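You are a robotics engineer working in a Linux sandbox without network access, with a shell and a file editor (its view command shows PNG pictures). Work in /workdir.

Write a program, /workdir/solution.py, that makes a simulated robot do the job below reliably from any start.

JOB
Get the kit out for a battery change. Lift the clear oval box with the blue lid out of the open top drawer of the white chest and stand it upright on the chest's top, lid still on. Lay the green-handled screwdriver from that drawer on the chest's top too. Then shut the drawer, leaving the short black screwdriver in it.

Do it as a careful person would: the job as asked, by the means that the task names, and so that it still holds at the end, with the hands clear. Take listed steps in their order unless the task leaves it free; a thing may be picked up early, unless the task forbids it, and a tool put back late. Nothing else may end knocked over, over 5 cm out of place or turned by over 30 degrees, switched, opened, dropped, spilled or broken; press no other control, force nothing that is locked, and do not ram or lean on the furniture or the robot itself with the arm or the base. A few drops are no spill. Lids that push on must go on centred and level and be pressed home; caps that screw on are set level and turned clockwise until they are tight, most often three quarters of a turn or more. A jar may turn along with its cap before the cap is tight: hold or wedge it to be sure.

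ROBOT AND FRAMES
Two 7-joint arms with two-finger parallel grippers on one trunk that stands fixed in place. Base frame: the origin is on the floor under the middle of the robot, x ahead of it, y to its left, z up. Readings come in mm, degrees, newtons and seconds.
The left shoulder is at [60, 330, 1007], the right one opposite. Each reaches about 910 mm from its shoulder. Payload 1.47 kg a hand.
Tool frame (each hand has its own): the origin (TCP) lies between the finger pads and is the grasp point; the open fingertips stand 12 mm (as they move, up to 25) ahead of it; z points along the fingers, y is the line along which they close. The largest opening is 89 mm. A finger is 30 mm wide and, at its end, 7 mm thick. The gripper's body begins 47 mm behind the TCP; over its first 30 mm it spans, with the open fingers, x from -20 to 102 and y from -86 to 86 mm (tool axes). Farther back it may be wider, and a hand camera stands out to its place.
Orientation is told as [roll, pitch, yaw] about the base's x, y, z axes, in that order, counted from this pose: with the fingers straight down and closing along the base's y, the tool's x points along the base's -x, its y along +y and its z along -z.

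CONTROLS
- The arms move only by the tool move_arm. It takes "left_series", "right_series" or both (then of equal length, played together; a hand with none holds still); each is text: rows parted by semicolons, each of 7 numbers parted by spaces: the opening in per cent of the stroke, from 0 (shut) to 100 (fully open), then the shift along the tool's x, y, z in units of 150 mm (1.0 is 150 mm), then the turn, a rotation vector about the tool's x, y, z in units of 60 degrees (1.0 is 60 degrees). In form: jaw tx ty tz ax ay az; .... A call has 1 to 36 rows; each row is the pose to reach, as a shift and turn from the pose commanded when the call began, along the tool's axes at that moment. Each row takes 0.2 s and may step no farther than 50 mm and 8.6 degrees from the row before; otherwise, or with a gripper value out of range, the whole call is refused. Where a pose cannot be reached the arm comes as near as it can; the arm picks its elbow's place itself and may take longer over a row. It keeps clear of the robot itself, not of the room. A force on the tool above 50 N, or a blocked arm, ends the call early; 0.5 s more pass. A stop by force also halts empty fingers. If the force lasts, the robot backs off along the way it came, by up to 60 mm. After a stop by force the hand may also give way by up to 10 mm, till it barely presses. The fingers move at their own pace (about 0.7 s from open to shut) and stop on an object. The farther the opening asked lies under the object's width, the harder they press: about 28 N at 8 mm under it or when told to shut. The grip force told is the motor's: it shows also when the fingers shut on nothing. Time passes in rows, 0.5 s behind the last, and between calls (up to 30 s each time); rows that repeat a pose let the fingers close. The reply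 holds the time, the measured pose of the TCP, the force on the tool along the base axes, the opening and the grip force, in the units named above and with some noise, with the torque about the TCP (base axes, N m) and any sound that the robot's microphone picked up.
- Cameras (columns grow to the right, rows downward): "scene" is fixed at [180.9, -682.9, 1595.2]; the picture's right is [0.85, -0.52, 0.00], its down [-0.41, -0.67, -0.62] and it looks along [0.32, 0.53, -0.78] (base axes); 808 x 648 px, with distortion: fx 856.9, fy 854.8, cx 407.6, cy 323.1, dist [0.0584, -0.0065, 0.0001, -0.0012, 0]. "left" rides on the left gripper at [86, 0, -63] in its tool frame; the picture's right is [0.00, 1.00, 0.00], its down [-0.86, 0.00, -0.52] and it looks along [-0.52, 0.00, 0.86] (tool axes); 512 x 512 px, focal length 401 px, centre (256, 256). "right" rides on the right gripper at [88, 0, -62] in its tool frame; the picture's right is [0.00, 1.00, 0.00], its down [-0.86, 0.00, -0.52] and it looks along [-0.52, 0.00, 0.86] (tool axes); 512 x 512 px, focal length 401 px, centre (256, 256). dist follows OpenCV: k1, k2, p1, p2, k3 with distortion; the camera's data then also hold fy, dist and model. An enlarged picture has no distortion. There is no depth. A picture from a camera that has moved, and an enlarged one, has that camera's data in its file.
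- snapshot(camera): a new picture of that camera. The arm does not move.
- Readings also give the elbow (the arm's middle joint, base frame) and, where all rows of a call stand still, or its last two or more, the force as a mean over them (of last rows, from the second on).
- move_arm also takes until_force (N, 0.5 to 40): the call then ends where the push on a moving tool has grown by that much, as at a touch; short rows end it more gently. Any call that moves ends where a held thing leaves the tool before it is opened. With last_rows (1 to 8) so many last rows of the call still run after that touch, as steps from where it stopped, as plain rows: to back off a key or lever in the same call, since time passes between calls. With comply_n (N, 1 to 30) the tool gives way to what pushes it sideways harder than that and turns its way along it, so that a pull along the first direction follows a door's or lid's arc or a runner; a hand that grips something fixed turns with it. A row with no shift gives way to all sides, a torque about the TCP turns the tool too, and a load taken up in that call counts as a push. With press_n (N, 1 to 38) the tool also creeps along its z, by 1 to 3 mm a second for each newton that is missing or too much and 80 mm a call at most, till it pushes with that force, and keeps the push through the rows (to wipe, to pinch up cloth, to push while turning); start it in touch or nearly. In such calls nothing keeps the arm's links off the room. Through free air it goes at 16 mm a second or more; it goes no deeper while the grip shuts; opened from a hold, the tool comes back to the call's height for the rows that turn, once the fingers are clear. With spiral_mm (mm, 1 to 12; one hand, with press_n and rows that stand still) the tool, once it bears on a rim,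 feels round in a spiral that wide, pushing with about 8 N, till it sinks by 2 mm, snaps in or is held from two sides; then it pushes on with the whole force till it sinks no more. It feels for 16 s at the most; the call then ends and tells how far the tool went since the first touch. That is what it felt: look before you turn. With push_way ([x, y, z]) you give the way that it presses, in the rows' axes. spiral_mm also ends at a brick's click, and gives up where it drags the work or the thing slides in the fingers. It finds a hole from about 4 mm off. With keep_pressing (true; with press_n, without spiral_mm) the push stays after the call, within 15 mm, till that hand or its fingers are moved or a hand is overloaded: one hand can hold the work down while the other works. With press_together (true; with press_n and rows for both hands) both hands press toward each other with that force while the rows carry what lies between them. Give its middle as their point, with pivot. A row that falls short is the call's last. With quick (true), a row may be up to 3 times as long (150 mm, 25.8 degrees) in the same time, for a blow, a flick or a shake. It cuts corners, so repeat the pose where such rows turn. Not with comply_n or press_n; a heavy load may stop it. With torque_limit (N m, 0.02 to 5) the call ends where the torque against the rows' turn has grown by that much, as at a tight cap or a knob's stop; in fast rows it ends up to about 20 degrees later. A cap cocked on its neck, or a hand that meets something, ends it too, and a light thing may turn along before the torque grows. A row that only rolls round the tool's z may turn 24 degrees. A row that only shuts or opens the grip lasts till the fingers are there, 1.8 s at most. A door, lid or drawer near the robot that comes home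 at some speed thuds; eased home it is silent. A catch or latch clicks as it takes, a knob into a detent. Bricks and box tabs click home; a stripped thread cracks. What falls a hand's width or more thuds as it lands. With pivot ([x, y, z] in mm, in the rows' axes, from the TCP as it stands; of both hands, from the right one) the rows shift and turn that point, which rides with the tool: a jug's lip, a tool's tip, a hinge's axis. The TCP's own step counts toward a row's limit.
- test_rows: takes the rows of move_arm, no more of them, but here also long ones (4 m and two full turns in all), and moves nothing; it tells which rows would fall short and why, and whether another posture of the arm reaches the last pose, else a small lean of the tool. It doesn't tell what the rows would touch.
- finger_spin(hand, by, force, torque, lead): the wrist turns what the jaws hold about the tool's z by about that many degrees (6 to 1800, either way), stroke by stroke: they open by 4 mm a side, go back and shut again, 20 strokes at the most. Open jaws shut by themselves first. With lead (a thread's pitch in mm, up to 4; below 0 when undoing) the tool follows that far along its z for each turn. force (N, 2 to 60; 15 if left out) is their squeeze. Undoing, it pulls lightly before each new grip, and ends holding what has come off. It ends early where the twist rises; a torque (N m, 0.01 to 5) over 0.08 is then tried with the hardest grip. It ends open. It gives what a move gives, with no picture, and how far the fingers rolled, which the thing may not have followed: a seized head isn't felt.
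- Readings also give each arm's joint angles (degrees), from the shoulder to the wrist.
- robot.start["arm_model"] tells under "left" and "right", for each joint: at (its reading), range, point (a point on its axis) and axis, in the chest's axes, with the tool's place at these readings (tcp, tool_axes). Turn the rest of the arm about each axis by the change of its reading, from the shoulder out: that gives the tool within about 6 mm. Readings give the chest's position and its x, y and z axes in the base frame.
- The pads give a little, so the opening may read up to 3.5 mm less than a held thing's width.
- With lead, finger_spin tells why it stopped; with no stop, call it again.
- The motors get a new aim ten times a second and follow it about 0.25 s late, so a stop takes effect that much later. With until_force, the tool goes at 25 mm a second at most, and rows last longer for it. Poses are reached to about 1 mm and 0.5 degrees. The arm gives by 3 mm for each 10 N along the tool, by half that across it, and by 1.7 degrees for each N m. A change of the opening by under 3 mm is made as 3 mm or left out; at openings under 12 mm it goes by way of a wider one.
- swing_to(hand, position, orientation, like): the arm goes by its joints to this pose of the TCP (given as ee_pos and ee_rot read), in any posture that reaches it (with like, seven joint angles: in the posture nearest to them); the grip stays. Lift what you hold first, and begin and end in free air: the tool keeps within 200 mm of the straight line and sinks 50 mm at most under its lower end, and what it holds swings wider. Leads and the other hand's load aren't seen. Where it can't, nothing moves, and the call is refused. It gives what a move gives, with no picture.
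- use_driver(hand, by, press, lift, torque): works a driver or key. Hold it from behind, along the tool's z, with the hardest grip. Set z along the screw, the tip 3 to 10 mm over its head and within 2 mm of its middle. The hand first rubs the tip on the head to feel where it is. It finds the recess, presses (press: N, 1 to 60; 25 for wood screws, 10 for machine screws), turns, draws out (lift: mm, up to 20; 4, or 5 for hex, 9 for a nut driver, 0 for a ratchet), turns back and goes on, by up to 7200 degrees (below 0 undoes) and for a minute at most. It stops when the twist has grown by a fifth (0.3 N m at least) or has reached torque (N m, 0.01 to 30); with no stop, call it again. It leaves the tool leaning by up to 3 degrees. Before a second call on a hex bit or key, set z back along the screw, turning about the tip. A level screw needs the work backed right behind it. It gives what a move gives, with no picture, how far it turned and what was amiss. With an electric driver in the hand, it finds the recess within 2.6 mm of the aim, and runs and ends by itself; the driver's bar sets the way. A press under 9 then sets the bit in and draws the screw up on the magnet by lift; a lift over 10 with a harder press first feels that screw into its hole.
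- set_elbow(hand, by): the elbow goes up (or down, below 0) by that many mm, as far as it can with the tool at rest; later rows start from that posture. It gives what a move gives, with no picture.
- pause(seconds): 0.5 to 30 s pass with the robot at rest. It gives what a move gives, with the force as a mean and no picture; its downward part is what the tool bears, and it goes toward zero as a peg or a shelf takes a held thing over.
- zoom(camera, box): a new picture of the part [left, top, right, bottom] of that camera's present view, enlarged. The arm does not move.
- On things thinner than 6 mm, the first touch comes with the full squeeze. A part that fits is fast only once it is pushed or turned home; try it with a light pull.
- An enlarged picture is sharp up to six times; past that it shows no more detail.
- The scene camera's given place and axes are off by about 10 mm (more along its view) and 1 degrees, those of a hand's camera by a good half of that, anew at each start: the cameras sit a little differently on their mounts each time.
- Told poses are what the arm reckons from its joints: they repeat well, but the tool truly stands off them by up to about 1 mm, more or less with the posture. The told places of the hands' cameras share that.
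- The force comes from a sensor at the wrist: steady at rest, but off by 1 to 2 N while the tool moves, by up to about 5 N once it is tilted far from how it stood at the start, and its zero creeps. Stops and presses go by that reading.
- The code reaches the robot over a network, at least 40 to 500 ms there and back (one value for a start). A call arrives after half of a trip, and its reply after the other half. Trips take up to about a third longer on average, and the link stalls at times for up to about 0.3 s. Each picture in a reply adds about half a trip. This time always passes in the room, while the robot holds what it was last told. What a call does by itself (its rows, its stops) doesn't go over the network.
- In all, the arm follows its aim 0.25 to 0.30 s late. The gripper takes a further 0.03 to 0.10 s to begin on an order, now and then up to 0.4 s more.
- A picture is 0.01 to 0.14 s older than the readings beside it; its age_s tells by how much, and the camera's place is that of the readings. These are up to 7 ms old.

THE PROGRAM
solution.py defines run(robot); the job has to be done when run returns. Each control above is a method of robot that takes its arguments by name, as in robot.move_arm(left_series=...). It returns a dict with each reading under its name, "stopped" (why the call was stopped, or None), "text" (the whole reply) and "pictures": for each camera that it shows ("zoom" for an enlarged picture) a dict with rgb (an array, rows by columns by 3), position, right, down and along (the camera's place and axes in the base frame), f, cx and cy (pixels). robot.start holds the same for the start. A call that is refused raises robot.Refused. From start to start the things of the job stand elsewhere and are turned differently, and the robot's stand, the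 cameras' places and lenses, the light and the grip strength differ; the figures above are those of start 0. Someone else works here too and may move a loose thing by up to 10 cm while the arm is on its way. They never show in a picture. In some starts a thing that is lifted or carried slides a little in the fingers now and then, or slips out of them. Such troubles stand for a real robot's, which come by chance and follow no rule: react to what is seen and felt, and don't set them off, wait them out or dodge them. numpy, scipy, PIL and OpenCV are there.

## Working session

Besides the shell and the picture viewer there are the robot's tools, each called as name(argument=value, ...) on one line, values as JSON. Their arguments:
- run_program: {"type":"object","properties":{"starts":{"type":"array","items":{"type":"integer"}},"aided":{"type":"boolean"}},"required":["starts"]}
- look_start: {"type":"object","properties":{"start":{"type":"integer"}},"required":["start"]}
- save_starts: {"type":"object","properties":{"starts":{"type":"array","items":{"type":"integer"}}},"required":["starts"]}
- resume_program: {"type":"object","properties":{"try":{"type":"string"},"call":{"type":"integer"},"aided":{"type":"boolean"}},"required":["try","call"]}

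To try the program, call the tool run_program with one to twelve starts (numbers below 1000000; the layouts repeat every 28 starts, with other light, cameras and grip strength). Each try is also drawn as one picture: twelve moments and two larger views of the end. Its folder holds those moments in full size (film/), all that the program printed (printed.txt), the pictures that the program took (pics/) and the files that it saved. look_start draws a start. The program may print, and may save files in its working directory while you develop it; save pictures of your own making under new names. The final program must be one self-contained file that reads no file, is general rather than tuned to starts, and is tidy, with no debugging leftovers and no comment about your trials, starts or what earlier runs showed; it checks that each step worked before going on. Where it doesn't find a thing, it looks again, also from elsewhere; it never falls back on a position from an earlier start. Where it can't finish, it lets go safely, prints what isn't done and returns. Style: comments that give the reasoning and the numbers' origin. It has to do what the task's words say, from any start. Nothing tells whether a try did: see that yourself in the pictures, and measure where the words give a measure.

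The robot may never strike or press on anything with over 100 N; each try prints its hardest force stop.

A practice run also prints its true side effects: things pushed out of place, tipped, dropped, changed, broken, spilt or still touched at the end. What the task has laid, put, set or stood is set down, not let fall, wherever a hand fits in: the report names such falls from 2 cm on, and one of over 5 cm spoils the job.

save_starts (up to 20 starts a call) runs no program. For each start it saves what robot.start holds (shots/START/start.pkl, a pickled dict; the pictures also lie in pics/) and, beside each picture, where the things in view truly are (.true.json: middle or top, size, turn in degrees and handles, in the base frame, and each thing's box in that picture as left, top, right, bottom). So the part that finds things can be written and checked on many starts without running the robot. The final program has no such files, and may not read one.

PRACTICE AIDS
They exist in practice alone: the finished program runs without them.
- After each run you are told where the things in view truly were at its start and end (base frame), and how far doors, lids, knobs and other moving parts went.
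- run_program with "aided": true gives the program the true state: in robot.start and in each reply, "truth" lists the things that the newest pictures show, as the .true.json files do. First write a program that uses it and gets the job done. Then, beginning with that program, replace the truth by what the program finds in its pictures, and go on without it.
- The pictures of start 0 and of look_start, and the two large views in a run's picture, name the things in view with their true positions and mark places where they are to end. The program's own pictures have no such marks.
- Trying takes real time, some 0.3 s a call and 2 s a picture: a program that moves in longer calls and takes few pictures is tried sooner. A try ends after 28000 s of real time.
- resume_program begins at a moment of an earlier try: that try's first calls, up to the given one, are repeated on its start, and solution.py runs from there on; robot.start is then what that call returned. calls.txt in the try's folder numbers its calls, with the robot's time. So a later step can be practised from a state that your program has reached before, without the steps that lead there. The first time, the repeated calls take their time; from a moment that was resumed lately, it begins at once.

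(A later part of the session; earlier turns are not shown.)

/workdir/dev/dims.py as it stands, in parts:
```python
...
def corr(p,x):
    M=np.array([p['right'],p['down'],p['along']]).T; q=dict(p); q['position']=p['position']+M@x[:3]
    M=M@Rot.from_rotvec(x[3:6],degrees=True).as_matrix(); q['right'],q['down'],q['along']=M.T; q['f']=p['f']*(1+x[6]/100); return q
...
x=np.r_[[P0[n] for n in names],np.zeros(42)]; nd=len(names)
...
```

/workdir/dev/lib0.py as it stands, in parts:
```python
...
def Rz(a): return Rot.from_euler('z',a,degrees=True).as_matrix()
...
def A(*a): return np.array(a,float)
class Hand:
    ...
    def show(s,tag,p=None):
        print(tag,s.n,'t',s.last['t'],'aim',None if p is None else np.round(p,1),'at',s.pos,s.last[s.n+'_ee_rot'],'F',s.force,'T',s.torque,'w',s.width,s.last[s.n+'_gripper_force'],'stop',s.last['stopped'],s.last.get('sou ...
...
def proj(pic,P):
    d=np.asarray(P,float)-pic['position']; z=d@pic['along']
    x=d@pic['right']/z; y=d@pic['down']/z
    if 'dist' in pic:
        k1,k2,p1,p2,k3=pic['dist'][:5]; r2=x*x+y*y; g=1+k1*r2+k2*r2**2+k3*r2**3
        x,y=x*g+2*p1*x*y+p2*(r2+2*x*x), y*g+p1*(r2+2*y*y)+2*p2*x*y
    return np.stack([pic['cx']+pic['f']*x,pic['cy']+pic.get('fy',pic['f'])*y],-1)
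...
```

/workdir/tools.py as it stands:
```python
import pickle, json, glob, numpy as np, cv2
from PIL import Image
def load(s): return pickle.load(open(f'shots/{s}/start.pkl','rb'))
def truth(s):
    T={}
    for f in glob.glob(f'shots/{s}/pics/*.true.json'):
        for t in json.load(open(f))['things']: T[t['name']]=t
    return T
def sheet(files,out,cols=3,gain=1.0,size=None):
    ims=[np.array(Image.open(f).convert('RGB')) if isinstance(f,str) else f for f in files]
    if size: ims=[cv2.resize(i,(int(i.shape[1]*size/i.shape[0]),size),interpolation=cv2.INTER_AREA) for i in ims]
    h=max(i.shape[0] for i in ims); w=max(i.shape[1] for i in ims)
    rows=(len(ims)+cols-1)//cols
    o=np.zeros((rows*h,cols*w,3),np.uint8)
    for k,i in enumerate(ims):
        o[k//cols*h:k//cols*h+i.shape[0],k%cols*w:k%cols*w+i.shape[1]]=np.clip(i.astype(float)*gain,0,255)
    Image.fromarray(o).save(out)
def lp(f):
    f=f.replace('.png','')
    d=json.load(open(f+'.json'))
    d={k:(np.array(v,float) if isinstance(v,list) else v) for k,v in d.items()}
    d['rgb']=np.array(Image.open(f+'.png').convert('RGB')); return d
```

View /workdir/pics/a.png

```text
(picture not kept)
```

```bash
cd /workdir; cat >> dev/dims.py <<'E'
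# rectified views: floor level round the screwdriver, and the whole floor
ims=[];big=[]
for (c,C,p0),s in zip(views,np.repeat([0,6,11],8)):
    p=corr(p0,x[nd+7*c:]); T=truth(s); t=T['cross-head screwdriver']; a=Rz(t['yaw'])
    g,h=np.meshgrid(np.arange(-100,100,.25),np.arange(-20,20,.25))
    m=proj(p,A(*t['centre'])+g[...,None]*a[:,0]+h[...,None]*a[:,1]).astype(np.float32)
    im=cv2.remap(p['rgb'],m,None,cv2.INTER_CUBIC)
    for k in range(-100,100,10): cv2.line(im,((k+100)*4,0),((k+100)*4,25 if k%50==0 else 12),(255,255,0))
    ims.append(im)
    g,h=np.meshgrid(np.arange(50,450,.5),np.arange(-200,200,1.25))
    im=cv2.remap(p['rgb'],proj(p,C+g[...,None]*U+h[...,None]*V+A(0,0,425)).astype(np.float32),None,cv2.INTER_CUBIC)
    for k in range(50,450,10): cv2.line(im,((k-50)*2,150),((k-50)*2,175 if k%50==0 else 162),(255,255,0))
    big.append(im)
o=np.vstack([np.hstack([ims[i],ims[j]]) for i,j in [(2,3),(4,6),(10,11),(13,14),(18,22)]]+[np.hstack([big[10],big[15]])])
Image.fromarray(np.clip(o*1.8,0,255).astype(np.uint8)).save('pics/a.png')
E
python3 dev/dims.py >/dev/null
```

```text
(no output)
```

View /workdir/pics/a.png

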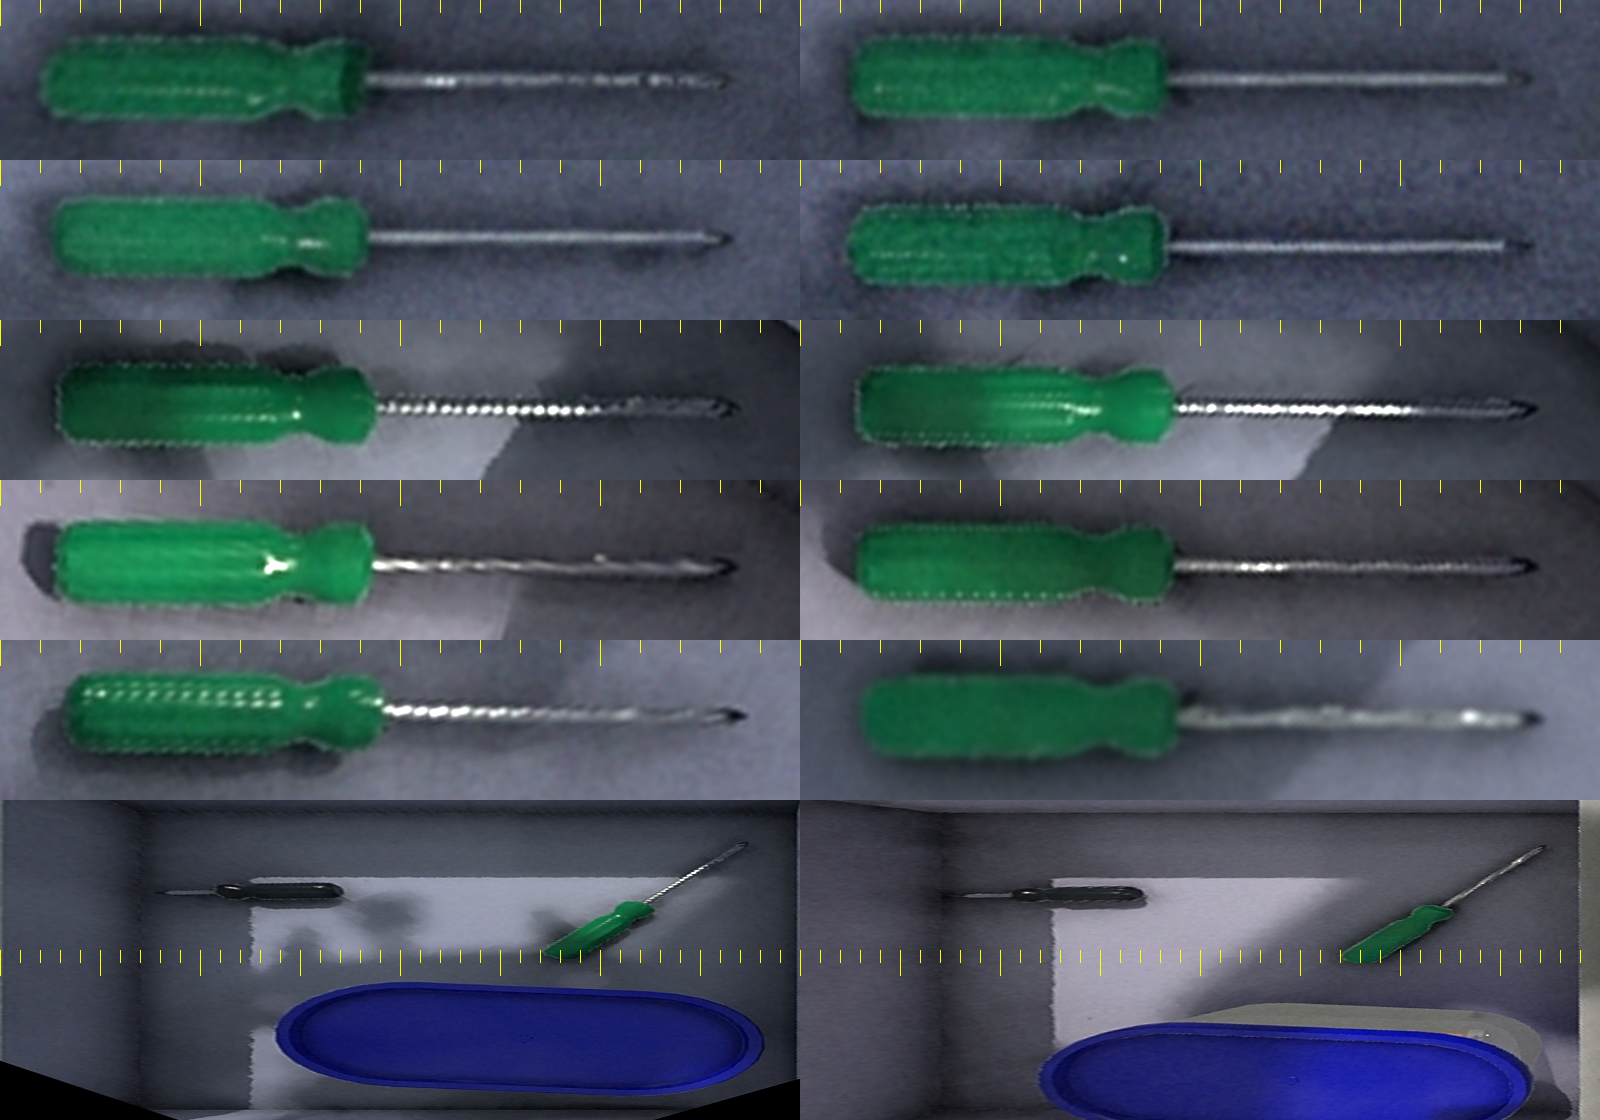

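```bash
cd /workdir; mkdir -p src; cat > src/1_base.py <<'E'
"""Get the battery kit out of the chest's top drawer, then shut the drawer.

1. Both hand cameras survey the chest. Fitting its edges gives its place and,
   with it, how each camera sits on its mount.
2. The box is wider than the jaws open, so it is pinched by the raised rim of
   its lid, halfway along a long side, and stood on the chest's top.
3. The green screwdriver is taken by its handle and laid beside the box.
4. Shut fingers push the drawer home by its front.

Every move is first played through on a model of the arms and the furniture.
Each thing is looked at again just before it is gripped and after it is let
go, and a step that has not worked is begun again from a fresh look.

Lengths are in mm, angles in degrees and forces in newtons.
"""
import itertools
from collections import namedtuple

import cv2
import numpy as np
from scipy.optimize import least_squares
from scipy.spatial.transform import Rotation

# The chest, as measured in pictures and by touch, in its own frame: the origin
# is on the floor under the middle of its top and x points out of its front.
BOARD = 18                      # thickness of every board
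TOP_X, TOP_Y, TOP_Z = 185, 240, 603     # the top's half sizes and its height
FRONT_Y, FRONT_Z = 238, (401, 583)      # drawer front; shut, it is flush with the top
TRAY_X, TRAY_Y = (-180, 149), 185       # the inside of the shut drawer
TRAY_Z = (425, 532)                     # its floor and the top of its walls
STROKE = 300                    # how far the drawer comes out
WALL_GAP = 8                    # the room's walls run behind it and along its -y side

# The things, measured likewise.
BOX_HEIGHT = 102                # with the lid
LID_RADIUS, LID_STRAIGHT = 51.5, 41.5   # half round ends, this far from its middle
LID_THICK = 11
RIM_WIDTH, RIM_HEIGHT = 7.5, 6
HANDLE_HALF, HANDLE_RADIUS = 39, 9
NECK_AT, TIP_AT = 20, 131       # from the middle of the green handle

JAW_STROKE = 89
X, Y, UP = np.eye(3)
FINGERS_DOWN = np.diag([-1.0, 1.0, -1.0])


class Setback(Exception):
    """A step has not worked; it may be tried again after a fresh look."""


# ---------------------------------------------------------------- geometry

def turn(vector):
    """The matrix of a rotation vector given in degrees."""
    return cv2.Rodrigues(np.radians(np.asarray(vector, float)))[0]


def turn_vector(matrix):
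    return Rotation.from_matrix(matrix).as_rotvec(degrees=True)


def heading_of(vector):
    return np.degrees(np.arctan2(vector[1], vector[0]))


def wrap(angle, period=360):
    return (angle + period / 2) % period - period / 2


def length(vectors):
    return np.linalg.norm(vectors, axis=-1)


def unit(vectors):
    return vectors / length(vectors)[..., None]


class Pose:
    """A place p and axes R (its columns) in the base frame."""

    def __init__(self, p, R):
        self.p, self.R = np.asarray(p, float), R

    def __matmul__(self, other):
        return Pose(self.world(other.p), self.R @ other.R)

    def inverse(self):
        return Pose(-self.p @ self.R, self.R.T)

    def world(self, points):
        return self.p + np.asarray(points, float) @ self.R.T

    def local(self, points):
        return (points - self.p) @ self.R

    def shifted(self, by):
        return Pose(self.p + by, self.R)

    def at_height(self, z):
        return self.shifted(UP * (z - self.p[2]))


def line(start, end, step, degrees=6.0):
    """Evenly spaced poses after start, up to and including end."""
    shift, spin = end.p - start.p, turn_vector(end.R @ start.R.T)
    count = int(max(length(shift) / step, length(spin) / degrees)) + 1
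    return [Pose(start.p + share * shift, turn(share * spin) @ start.R)
            for share in np.arange(1, count + 1) / count]


def polyline(corners, step, degrees=6.0):
    return [pose for a, b in zip(corners, corners[1:]) for pose in line(a, b, step, degrees)]


def outside_oval(points):
    """How far points, in the lid's frame, lie outside its outline."""
    along = np.maximum(np.abs(points[..., 0]) - LID_STRAIGHT, 0)
    return np.hypot(along, points[..., 1]) - LID_RADIUS


def outside_blocks(points, blocks):
    """Signed distance from each point to the nearest block (x, y, z ranges)."""
    beyond = np.maximum(blocks[:, :, 0] - points[:, None], points[:, None] - blocks[:, :, 1])
    return (length(np.maximum(beyond, 0)) + np.minimum(beyond.max(axis=2), 0)).min(axis=1)


class Chest:
    """Where the chest stands, and how far out its top drawer is."""

    def __init__(self, x, y, heading, out):
        self.numbers = np.array([x, y, heading, out], float)
        self.frame = Pose((x, y, 0), turn(UP * heading))
        self.out = out

    def with_drawer(self, out):
        return Chest(*self.numbers[:3], out)

    def drawer_middle(self):
        """The middle of the part of the drawer that is open to the sky."""
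        return self.frame.world([(TOP_X + TRAY_X[1] + self.out) / 2, 0, np.mean(TRAY_Z)])

    def boards(self):
        back, front = np.add(TRAY_X, self.out)
        face, side = TOP_X + self.out, TRAY_Y + BOARD
        body = (-TOP_X, TOP_X - BOARD)
        return np.array([
            [(-TOP_X, TOP_X), (-TOP_Y, TOP_Y), (TOP_Z - BOARD, TOP_Z)],
            [body, (TOP_Y - BOARD, TOP_Y), (0, TOP_Z)],
            [body, (-TOP_Y, BOARD - TOP_Y), (0, TOP_Z)],
            [(face - BOARD, face), (-FRONT_Y, FRONT_Y), FRONT_Z],
            [(back, face), (TRAY_Y, side), TRAY_Z],
            [(back, face), (-side, -TRAY_Y), TRAY_Z],
            [(front, face), (-side, side), TRAY_Z],
            [(back - BOARD, back), (-side, side), TRAY_Z],
            [(back, face), (-side, side), (TRAY_Z[0] - BOARD, TRAY_Z[0])]], float)

    def fittings(self):
        """The drawer's bow handle, and its lock with the pin behind it."""
        face = TOP_X + self.out
        return np.array([[(face, face + 40), (-60, 60), (482, 502)],
                         [(face - 65, face + 8), (-205, -175), (545, 577)]], float)

    def from_walls(self, points):
        local = self.frame.local(points)
        return np.minimum(local[:, 0] + TOP_X, local[:, 1] + TOP_Y) + WALL_GAP

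    def edges(self):
        """Points along the edges that show in pictures, and their directions."""
        front, face = TRAY_X[1] + self.out, TOP_X + self.out
        across = [(TOP_X, TOP_Y, TOP_Z), (TOP_X, TOP_Y, TOP_Z - BOARD),
                  (face, FRONT_Y, FRONT_Z[0]), (face, FRONT_Y, FRONT_Z[1]),
                  (face - BOARD, FRONT_Y, FRONT_Z[1]), (front, TRAY_Y, TRAY_Z[1])]
        ends = [[(x, -y, z), (x, y, z)] for x, y, z in across]
        for side in (-1, 1):
            ends.append([(x, side * TOP_Y, TOP_Z) for x in (-TOP_X, TOP_X)])
            ends.append([(face, side * FRONT_Y, z) for z in FRONT_Z])
            for y in (TRAY_Y, TRAY_Y + BOARD):
                ends.append([(x, side * y, TRAY_Z[1]) for x in (front - 260, front)])
        ends = np.array(ends, float)
        shares = np.linspace(0.05, 0.95, 16)[:, None]
        runs = ends[:, 1] - ends[:, 0]
        points = ends[:, :1] + shares * runs[:, None]
        return points.reshape(-1, 3), np.repeat(unit(runs), len(shares), axis=0)

    def in_sight(self, points, eye):
        """Which points no board hides from the eye."""
        points = self.frame.local(points)[:, None]
        way = self.frame.local(eye) - points + 1e-9
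        boards = self.boards() + [0.5, -0.5]        # a board must not hide its own edges
        a, b = (boards[:, :, 0] - points) / way, (boards[:, :, 1] - points) / way
        enter, leave = np.minimum(a, b).max(axis=2), np.maximum(a, b).min(axis=2)
        return ~((enter < leave) & (leave > 0) & (enter < 1)).any(axis=1)


E
cat > src/2_see.py <<'E'
# ------------------------------------------------------------------ seeing

class View:
    """A hand camera's picture. The mount's error is a shift and a turn in the camera's axes."""

    def __init__(self, hand, picture, mount_error=np.zeros(6)):
        self.hand, self.picture, self.rgb = hand, picture, picture["rgb"]
        axes = np.column_stack([picture[key] for key in ("right", "down", "along")])
        self.camera = Pose(picture["position"], axes) @ Pose(mount_error[:3], turn(mount_error[3:]))
        self.f, self.centre = picture["f"], np.array([picture["cx"], picture["cy"]])

    def project(self, points):
        local = self.camera.local(points)
        return self.centre + self.f * local[..., :2] / np.maximum(local[..., 2:], 1)

    def rays(self, pixels):
        flat = (pixels - self.centre) / self.f
        return np.concatenate([flat, np.ones_like(flat[..., :1])], axis=-1) @ self.camera.R.T

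    def on_level(self, pixels, z):
        rays = self.rays(pixels)
        return self.camera.p + rays * (z - self.camera.p[2]) / np.minimum(rays[..., 2:], -0.01)

    def shows(self, pixels):
        """In the picture, and off its lower corners, where the open fingers stand."""
        share = pixels / self.rgb.shape[1::-1]
        fingers = (share[..., 1] > 0.6) & (np.abs(share[..., 0] - 0.5) > 0.24)
        return (np.abs(share - 0.5) < 0.48).all(axis=-1) & ~fingers

    def contrast(self):
        """Log colours: a step in them is the same in bright and in dim light."""
        return cv2.GaussianBlur(np.log(self.rgb.astype(np.float32) + 15), (0, 0), 0.8)

    def tint(self, channel):
        """The share by which one colour channel exceeds both others."""
        smooth = cv2.GaussianBlur(self.rgb.astype(np.float32), (0, 0), 1.0)
        others = np.delete(smooth, channel, axis=2).max(axis=2)
        return (smooth[..., channel] - others) / (smooth[..., channel] + 15)


def sample(image, pixels):
    table = pixels.reshape(len(pixels), -1, 2).astype(np.float32)
    values = cv2.remap(image, table, None, cv2.INTER_LINEAR, borderMode=cv2.BORDER_REPLICATE)
    return values.reshape(pixels.shape[:-1] + image.shape[2:])


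def grid(xs, ys, z=0.0):
    """Points with x along the first index and y along the second."""
    return np.stack(np.broadcast_arrays(xs[:, None], ys[None, :], z), axis=-1)


def blobs(mask, least):
    """Outlines of the mask's patches of at least that many pixels, largest first."""
    mask = cv2.morphologyEx(mask.astype(np.uint8), cv2.MORPH_OPEN, np.ones((3, 3), np.uint8))
    mask = cv2.morphologyEx(mask, cv2.MORPH_CLOSE, np.ones((5, 5), np.uint8))
    outlines = cv2.findContours(mask, cv2.RETR_EXTERNAL, cv2.CHAIN_APPROX_NONE)[0]
    outlines = sorted(outlines, key=cv2.contourArea, reverse=True)
    return [outline[:, 0] for outline in outlines if cv2.contourArea(outline) >= least]


def level_slopes(view, points):
    """The picture's colour steps along both axes of a level grid of points."""
    pixels = view.project(points)
    flat = cv2.GaussianBlur(sample(view.contrast(), pixels), (0, 0), 1.0)
    return [slope * view.shows(pixels)[..., None] for slope in np.gradient(flat, axis=(0, 1))]


def search_chest(views):
    """The chest's rough place, sought all over the arms' reach."""
    cell = 5.0
    span = np.arange(-750, 750, cell)
    middle = np.array([550.0, 0, 0])

    # A level edge keeps its direction on any level plane, so the strongest
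    # directions there give the heading but for quarter turns.
    votes = np.zeros(90)
    for view in views:
        dx, dy = level_slopes(view, middle + grid(span, span, TOP_Z))
        angles = np.round(np.degrees(np.arctan2(dy, dx))).astype(int) % 90
        votes += np.bincount(angles.ravel(), np.minimum(dx ** 2 + dy ** 2, 0.01).ravel(), 90)
    votes = sum(np.roll(votes, k) * (3 - abs(k)) for k in range(-2, 3))
    peaks = [a for a in np.argsort(-votes) if votes[a] >= max(votes[a - 1], votes[(a + 1) % 90])]

    points, directions = Chest(0, 0, 0, STROKE).edges()
    best_score, best = -np.inf, None
    for heading in np.add.outer(peaks[:2], [0, 90, 180, 270]).ravel():
        frame = Pose(middle, turn(UP * heading))
        score = np.zeros((len(span), len(span)), np.float32)
        for view, z in itertools.product(views, (TOP_Z, FRONT_Z[1], TRAY_Z[1])):
            steps = [length(s) for s in level_slopes(view, frame.world(grid(span, span, z)))]
            for axis in (0, 1):
                # Capped, so that the floor's black lines count no more than a pale edge.
                evidence = np.clip(steps[1 - axis] - 2 * steps[axis], 0, 0.04)
                for point in points[(points[:, 2] == z) & (directions[:, axis] == 1)]:
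                    score += np.roll(evidence, -np.round(point[:2] / cell).astype(int), (0, 1))
        if score.max() > best_score:
            i, j = np.unravel_index(score.argmax(), score.shape)
            best_score = score.max()
            best = Chest(*frame.world([span[i], span[j], 0])[:2], heading, STROKE)
    return best


def match_edges(view, chest, reach):
    """Seek the chest's edges up to reach pixels from where they should show.

    Gives the numbers of the edge points found, their pixels, the edges'
    normals there, and how many points were sought.
    """
    points, directions = chest.edges()
    pixels = view.project(chest.frame.world(points))
    along = unit(view.project(chest.frame.world(points + directions)) - pixels + 1e-9)
    sought = np.flatnonzero(view.shows(pixels)
                            & chest.in_sight(chest.frame.world(points), view.camera.p))
    pixels, along = pixels[sought], along[sought]
    normals = along[:, ::-1] * [1, -1]
    if not len(sought):
        return sought, pixels, normals, 0
    offsets = np.arange(-reach - 1, reach + 1.1, 0.5)
    patches = (pixels[:, None, None] + offsets[:, None, None] * normals[:, None, None]
               + np.arange(-7, 8)[:, None] * along[:, None, None])
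    profiles = sample(view.contrast(), patches).mean(axis=2)
    steps = length(profiles[:, 4:] - profiles[:, :-4])
    peak = steps.argmax(axis=1)
    # Grain alone makes steps of about 0.03.
    found = (steps.max(axis=1) > 0.06) & (peak > 0) & (peak < steps.shape[1] - 1)
    hits = pixels + offsets[2:-2][peak, None] * normals
    return sought[found], hits[found], normals[found], len(sought)


def edge_agreement(views, chest):
    """The share of the chest's edge points that show where they should."""
    matches = [match_edges(view, chest, 2) for view in views]
    return sum(len(match[0]) for match in matches) / max(sum(match[3] for match in matches), 40)


def fit_chest(views, chest):
    """Refine the chest's place together with the errors of both cameras' mounts."""
    spread = np.tile([5, 5, 5, 0.5, 0.5, 0.5], 2)       # as the robot's data give them

    def unpack(numbers):
        errors = {"left": numbers[4:10], "right": numbers[10:]}
        return Chest(*numbers[:4]), errors, [View(v.hand, v.picture, errors[v.hand]) for v in views]

    def misfit(numbers, matches):
        trial, _, corrected = unpack(numbers)
        points = trial.frame.world(trial.edges()[0])
        gaps = [((view.project(points[which]) - hits) * normals).sum(axis=1)
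                for view, (which, hits, normals, _) in zip(corrected, matches)]
        return np.concatenate(gaps + [numbers[4:] / spread] * 3)

    numbers = np.concatenate([chest.numbers, np.zeros(12)])
    for reach in (12, 9, 6, 5, 4, 3, 3):
        chest, _, corrected = unpack(numbers)
        matches = [match_edges(view, chest, reach) for view in corrected]
        numbers = least_squares(misfit, numbers, args=(matches,), loss="cauchy",
                                f_scale=reach / 4, x_scale="jac", max_nfev=15).x
    chest, errors, corrected = unpack(numbers)
    return chest, errors, edge_agreement(corrected, chest)


def supports(chest, point, level):
    """Whether the chest's top, or the drawer's floor, lies under the point."""
    x, y, _ = chest.frame.local(point)
    if level == TOP_Z:
        return abs(x) < TOP_X and abs(y) < TOP_Y
    return TRAY_X[0] < x - chest.out < TRAY_X[1] and abs(y) < TRAY_Y


def fit_lid(view, pixels, guess):
    """Fit the upright box to pixels on its lid's outline; gives its pose and their gaps."""
    rays = view.rays(pixels)
    depths = BOX_HEIGHT - np.array([1.0, LID_THICK])[:, None, None]     # its top edge is rounded

    def pose_of(numbers):
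        return Pose(guess.p + numbers[:3], turn(UP * numbers[3]) @ guess.R)

    def gaps(numbers):
        pose = pose_of(numbers)
        eye, ways = pose.local(view.camera.p), rays @ pose.R
        return outside_oval(eye + ways * (depths - eye[2]) / ways[:, 2:]).min(axis=0)

    def misfit(numbers, scale):
        # Blue can end inside the outline, where something hides the lid, but not outside it.
        gap = gaps(numbers) / scale
        return np.append(np.where(gap > 0, gap, np.tanh(gap)), numbers[2] / 2)

    numbers = np.zeros(4)
    for scale in (8.0, 1.5):
        numbers = least_squares(misfit, numbers, args=(scale,), max_nfev=30).x
    return pose_of(numbers), gaps(numbers)


def see_box(view, chest):
    """The pose of the middle of the standing box's foot (x along it), or None."""
    # The lid's tint is 0.55 and more, that of the drawer's lilac lining under 0.25.
    outlines = blobs(view.tint(2) > 0.42, 300)
    if not outlines:
        return None
    pixels = np.concatenate(outlines)[::3].astype(float)
    rim = pixels[((pixels > 3) & (pixels < np.array(view.rgb.shape[1::-1]) - 4)).all(axis=1)]
    if len(rim) < 30:
        return None
    best_count, best = 0, None
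    for level in (TRAY_Z[0], TOP_Z):
        if view.camera.p[2] < level + BOX_HEIGHT + 50:
            continue
        flat = view.on_level(pixels, level + BOX_HEIGHT)[:, :2].astype(np.float32)
        middle, _, angle = cv2.minAreaRect(flat)
        for heading in angle + np.arange(0, 180, 45):
            pose, gaps = fit_lid(view, rim, Pose((*middle, level), turn(UP * heading)))
            fits = np.abs(gaps) < 1.5
            # What fits must reach round the lid far enough to fix its place and turn.
            seen = pose.local(view.on_level(rim[fits], pose.p[2] + BOX_HEIGHT))
            sectors = len(set(heading_of(seen.T) // 20))
            if (fits.sum() > best_count and sectors >= 8 and (gaps > 3).mean() < 0.02
                    and -8 < pose.p[2] - level < 22 and supports(chest, pose.p, level)):
                best_count, best = fits.sum(), pose
    return best


def shaft_evidence(view, pose):
    """How much speaks for the shaft lying on the +x side of a handle at that pose."""
    strip = grid(np.arange(HANDLE_HALF + 6, TIP_AT - 20, 2.0), np.arange(-8, 8.1, 1.0))
    pixels = view.project(pose.world(strip))
    grey = sample(view.contrast(), pixels).mean(axis=2)
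    left, right = grey[:, 4:-4] - grey[:, :-8], grey[:, 4:-4] - grey[:, 8:]
    ridge = np.sqrt(np.maximum(left * right, 0)).max(axis=1) * view.shows(pixels[:, 8])
    # The handle's neck, 5 mm slimmer than its barrel, tells it too.
    waist = grid(NECK_AT + np.arange(-3, 3.1), np.arange(-13, 13, 0.5))
    width = (sample(view.tint(1), view.project(pose.world(waist))) > 0.2).sum(axis=1).mean() / 2
    return np.median(ridge) / 0.05 - width / 2


def see_driver(view, chest):
    """The pose of the middle of the green handle (x toward the tip), or None."""
    # The handle's tint is about 0.35; a green cast gives white boards 0.1 at most.
    for outline in blobs(view.tint(1) > 0.2, 120):
        patch = cv2.fillPoly(np.zeros(view.rgb.shape[:2], np.uint8), [outline], 1)
        pixels = np.argwhere(patch)[:, ::-1].astype(float)
        for level in (TRAY_Z[0], TOP_Z):
            if view.camera.p[2] < level + 50:
                continue
            points = view.on_level(pixels, level + HANDLE_RADIUS)
            axis = np.linalg.eigh(np.cov(points[:, :2].T))[1][:, 1]
            rough = Pose(points.mean(axis=0), turn(UP * heading_of(axis)))
            low, high = np.percentile(rough.local(points), [0.3, 99.7], axis=0)
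            middle, size = rough.world((low + high) / 2), high - low
            # Only on the level where it lies does the whole handle come out at its true size.
            if (abs(size[0] - 2 * HANDLE_HALF) < 9 and 14 < size[1] < 29
                    and supports(chest, middle, level)):
                ways = [Pose(middle, turn(UP * half) @ rough.R) for half in (0, 180)]
                return max(ways, key=lambda pose: shaft_evidence(view, pose))
    return None


E
cat > dev/tsee.py <<'E'
import sys,time; sys.path.insert(0,'.')
from tools import *
exec(open('src/1_base.py').read()+open('src/2_see.py').read())
np.set_printoptions(precision=1,suppress=True,linewidth=200)
for s in (0,6,11):
    T,log=pickle.load(open(f'runs/005_start{s}/views.pkl','rb')); C=T['drawer chest top']['top']; tr=np.array([C[0],C[1],135,300])
    V=[View(l[0],l[2]) for l in log]
    t=time.time(); c=search_chest(V[:2]); print(s,'search',c.numbers-tr,time.time()-t)
    for sel in ([0,1],[0,1,3,6],[0,1,3,4,5,6],range(8)):
        t=time.time(); c2,e,a=fit_chest([V[i] for i in sel],c); print(' fit',sel,c2.numbers-tr,e,round(a,2),round(time.time()-t,1))
    for l in log:
        v=View(l[0],l[2],e[l[0]]); t=time.time(); b=see_box(v,c2); d=see_driver(v,c2)
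        tb=T['oval box']; td=T['cross-head screwdriver']; h=np.array(td['centre'])-46*turn(UP*td['yaw'])[:,0]
        print('  ',l[0],b and (b.p-[*tb['centre'][:2],425],round(wrap(heading_of(b.R[:,0])-tb['yaw'],180),1)), d and (d.p-h,round(wrap(heading_of(d.R[:,0])-td['yaw']),1),round(shaft_evidence(v,d)-shaft_evidence(v,Pose(d.p,turn(UP*180)@d.R)),1)),round(time.time()-t,1))
E
python3 dev/tsee.py | sed 's/np.float64//g; s/array//g'
```

```text
0 search [-0.3  8.1  1.   0. ] 0.7879393100738525
 fit [0, 1] [-2.2  6.7  0.3 -1.3] {'left': ([-2.3, -1.8,  2.8, -0.1,  0. ,  0.1]), 'right': ([-1. , 11.6,  1.1, -0.2, -0.3,  0. ])} 0.97 0.2
 fit [0, 1, 3, 6] [-4.7  6.3 -0.1 -2.5] {'left': ([ 2.4, -3.9,  5. , -0.3, -0.4,  0.6]), 'right': ([ 0.3,  5.1, 11.8, -0.9, -0.2,  0.3])} 0.79 0.4
 fit [0, 1, 3, 4, 5, 6] [-1.3 -0.5 -0.3 -1.7] {'left': ([ 0.1,  3.2,  6.6, -0.2, -0.2,  0.7]), 'right': ([-3.9,  6.9,  1.1, -0.3, -0.4,  0.5])} 0.95 0.4
 fit range(0, 8) [-0.9 -0.1 -0.2 -1.5] {'left': ([-0.9,  3. ,  6.4, -0.2, -0.1,  0.6]), 'right': ([-5.1,  8.4,  1.9, -0.2, -0.3,  0.5])} 0.93 0.5
   left (([ 2.7, -2.8, -2.3]), (1.5)) None 0.1
   right (([ 0.8, -1.5, -1.3]), (-2.7)) None 0.1
   left (([ 1.3, -2.7, -0.2]), (0.2)) (([ 0.5, -2.9,  0. ]), (-0.7), (9.1)) 0.2
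   left (([ 1.4, -1.3, -3. ]), (0.4)) (([ 0.1, -1.7,  0. ]), (-0.5), (9.2)) 0.2
   left (([ 2.3, -0.7, -0.6]), (0.3)) (([ 0.8, -0.6,  0. ]), (-0.0), (11.0)) 0.2
   right (([-0.3,  1.3, -4.5]), (0.7)) (([-1.7,  1.1,  0. ]), (0.3), (7.9)) 0.2
   right (([-0.6, -2. , -1.2]), (-0.3)) (([-1. , -2.7,  0. ]), (-0.6), (10.1)) 0.2
   right (([ 0.3, -1.3,  0.8]), (0.5)) (([ 0.5, -1.8,  0. ]), (0.6), (10.0)) 0.2
6 search [-6.  -4.3  0.   0. ] 0.7907428741455078
 fit [0, 1] [-3.2 -1.4 -0.  -1. ] {'left': ([ 0.6,  0.1, -4.4,  0.1,  0.4,  0.2]), 'right': ([-0.6, -0.2, -1.6, -0. ,  0.1,  0. ])} 0.94 0.2
 fit [0, 1, 3, 6] [ 2.9 15.2  2.7 -1.4] {'left': ([-32.1,  -0.3,  -3.1,   0.2,   2.9,  -2.2]), 'right': ([-5.9,  7. , -5.8,  0.6,  0.3, -2.6])} 0.91 0.4
 fit [0, 1, 3, 4, 5, 6] [ 0.   0.3 -0.  -1. ] {'left': ([-0.6, -1.2, -2.3, -0.1,  0.8,  0.3]), 'right': ([-1.6,  2. ,  0.7, -0.1,  0. ,  0. ])} 0.97 0.4
 fit range(0, 8) [ 0.1  0.8 -0.  -1.2] {'left': ([-0.7, -1. , -2.1, -0.1,  0.8,  0.2]), 'right': ([-2.1,  2.6,  1.2, -0.1,  0.1, -0. ])} 0.97 0.5
   left (([ 5.2, -4.2, -1.7]), (1.1)) None 0.1
   right (([-0.2, -2.7, -1.3]), (1.5)) (([ 0.2, -0.5,  0. ]), (0.9), (3.4)) 0.2
   left (([ 0.6, -2.3, -1.1]), (0.2)) (([-0.5, -1.8,  0. ]), (0.4), (6.8)) 0.2
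   left (([ 1.2, -1.8, -1.8]), (0.2)) (([-0.3, -1.5,  0. ]), (0.9), (9.6)) 0.2
   left (([ 1.3, -1.8, -1.6]), (0.3)) (([ 1. , -1.2,  0. ]), (0.9), (5.3)) 0.2
   right (([ 1.4, -1. , -1.1]), (-0.2)) (([ 0.4, -0.2,  0. ]), (-0.1), (7.0)) 0.2
   right (([ 0.6, -2. , -1.5]), (0.4)) (([ 0.4, -0.8,  0. ]), (0.3), (9.8)) 0.2
   right (([ 2.5, -1.4, -1.9]), (0.6)) (([ 1.4, -0.5,  0. ]), (0.4), (11.5)) 0.2
11 search [1.3 9.5 0.  0. ] 0.7448141574859619
 fit [0, 1] [ -2.   16.1   1.  -15. ] {'left': ([ 1.3, -0.3, 12.7,  0.2, -0.1, -1.4]), 'right': ([ 0.6, -4.5, 11.8, -0.6, -0. , -1.2])} 0.85 0.2
 fit [0, 1, 3, 6] [ -6.8   8.9  -0.6 -14.8] {'left': ([ 1. ,  4. ,  8.3,  0.8,  0.3, -0.1]), 'right': ([ 7.3, -8.8, 15.9, -1. , -0.2,  0.1])} 0.78 0.3
 fit [0, 1, 3, 4, 5, 6] [ -6.2  10.5  -0.4 -13.7] {'left': ([ 3.4, -0.6,  7.2,  0.4,  0. , -0.2]), 'right': ([ 2.8, -9.1, 17.2, -1.1,  0.2, -0.2])} 0.72 0.4
 fit range(0, 8) [ -2.1  10.9   0.2 -12.3] {'left': ([-5. , -2.5,  5.7,  0.1,  1. , -0.5]), 'right': ([-2. , -0.7,  1.6,  0. , -0.2, -0.3])} 0.62 0.6
   left (([-1.4, -1. , -1.7]), (-1.9)) (([-0.1, -3.7,  0. ]), (0.4), (5.2)) 0.2
   right (([ 4.5,  5.8, -0.9]), (0.6)) (([2.7, 5. , 0. ]), (-0.7), (5.8)) 0.2
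   left None (([-1.7, -4.2,  0. ]), (0.2), (7.9)) 0.2
   left (([-8.1, -6. , -5.1]), (-0.2)) (([-3.7, -2. ,  0. ]), (0.6), (6.9)) 0.2
   left (([-0.9, -0.4, -4. ]), (-1.1)) (([-1.6,  0.1,  0. ]), (0.3), (6.2)) 0.2
   right (([-2.9,  6. , -1.3]), (-0.1)) (([-2.9,  6.5,  0. ]), (1.0), (8.5)) 0.2
   right (([-6.3, -6.2, -7.1]), (-0.6)) (([-4.8, -5.6,  0. ]), (0.4), (9.4)) 0.2
   right (([ 8.1, -5. , -2.4]), (-0.7)) (([ 6.7, -4.9,  0. ]), (0.5), (9.1)) 0.2
```

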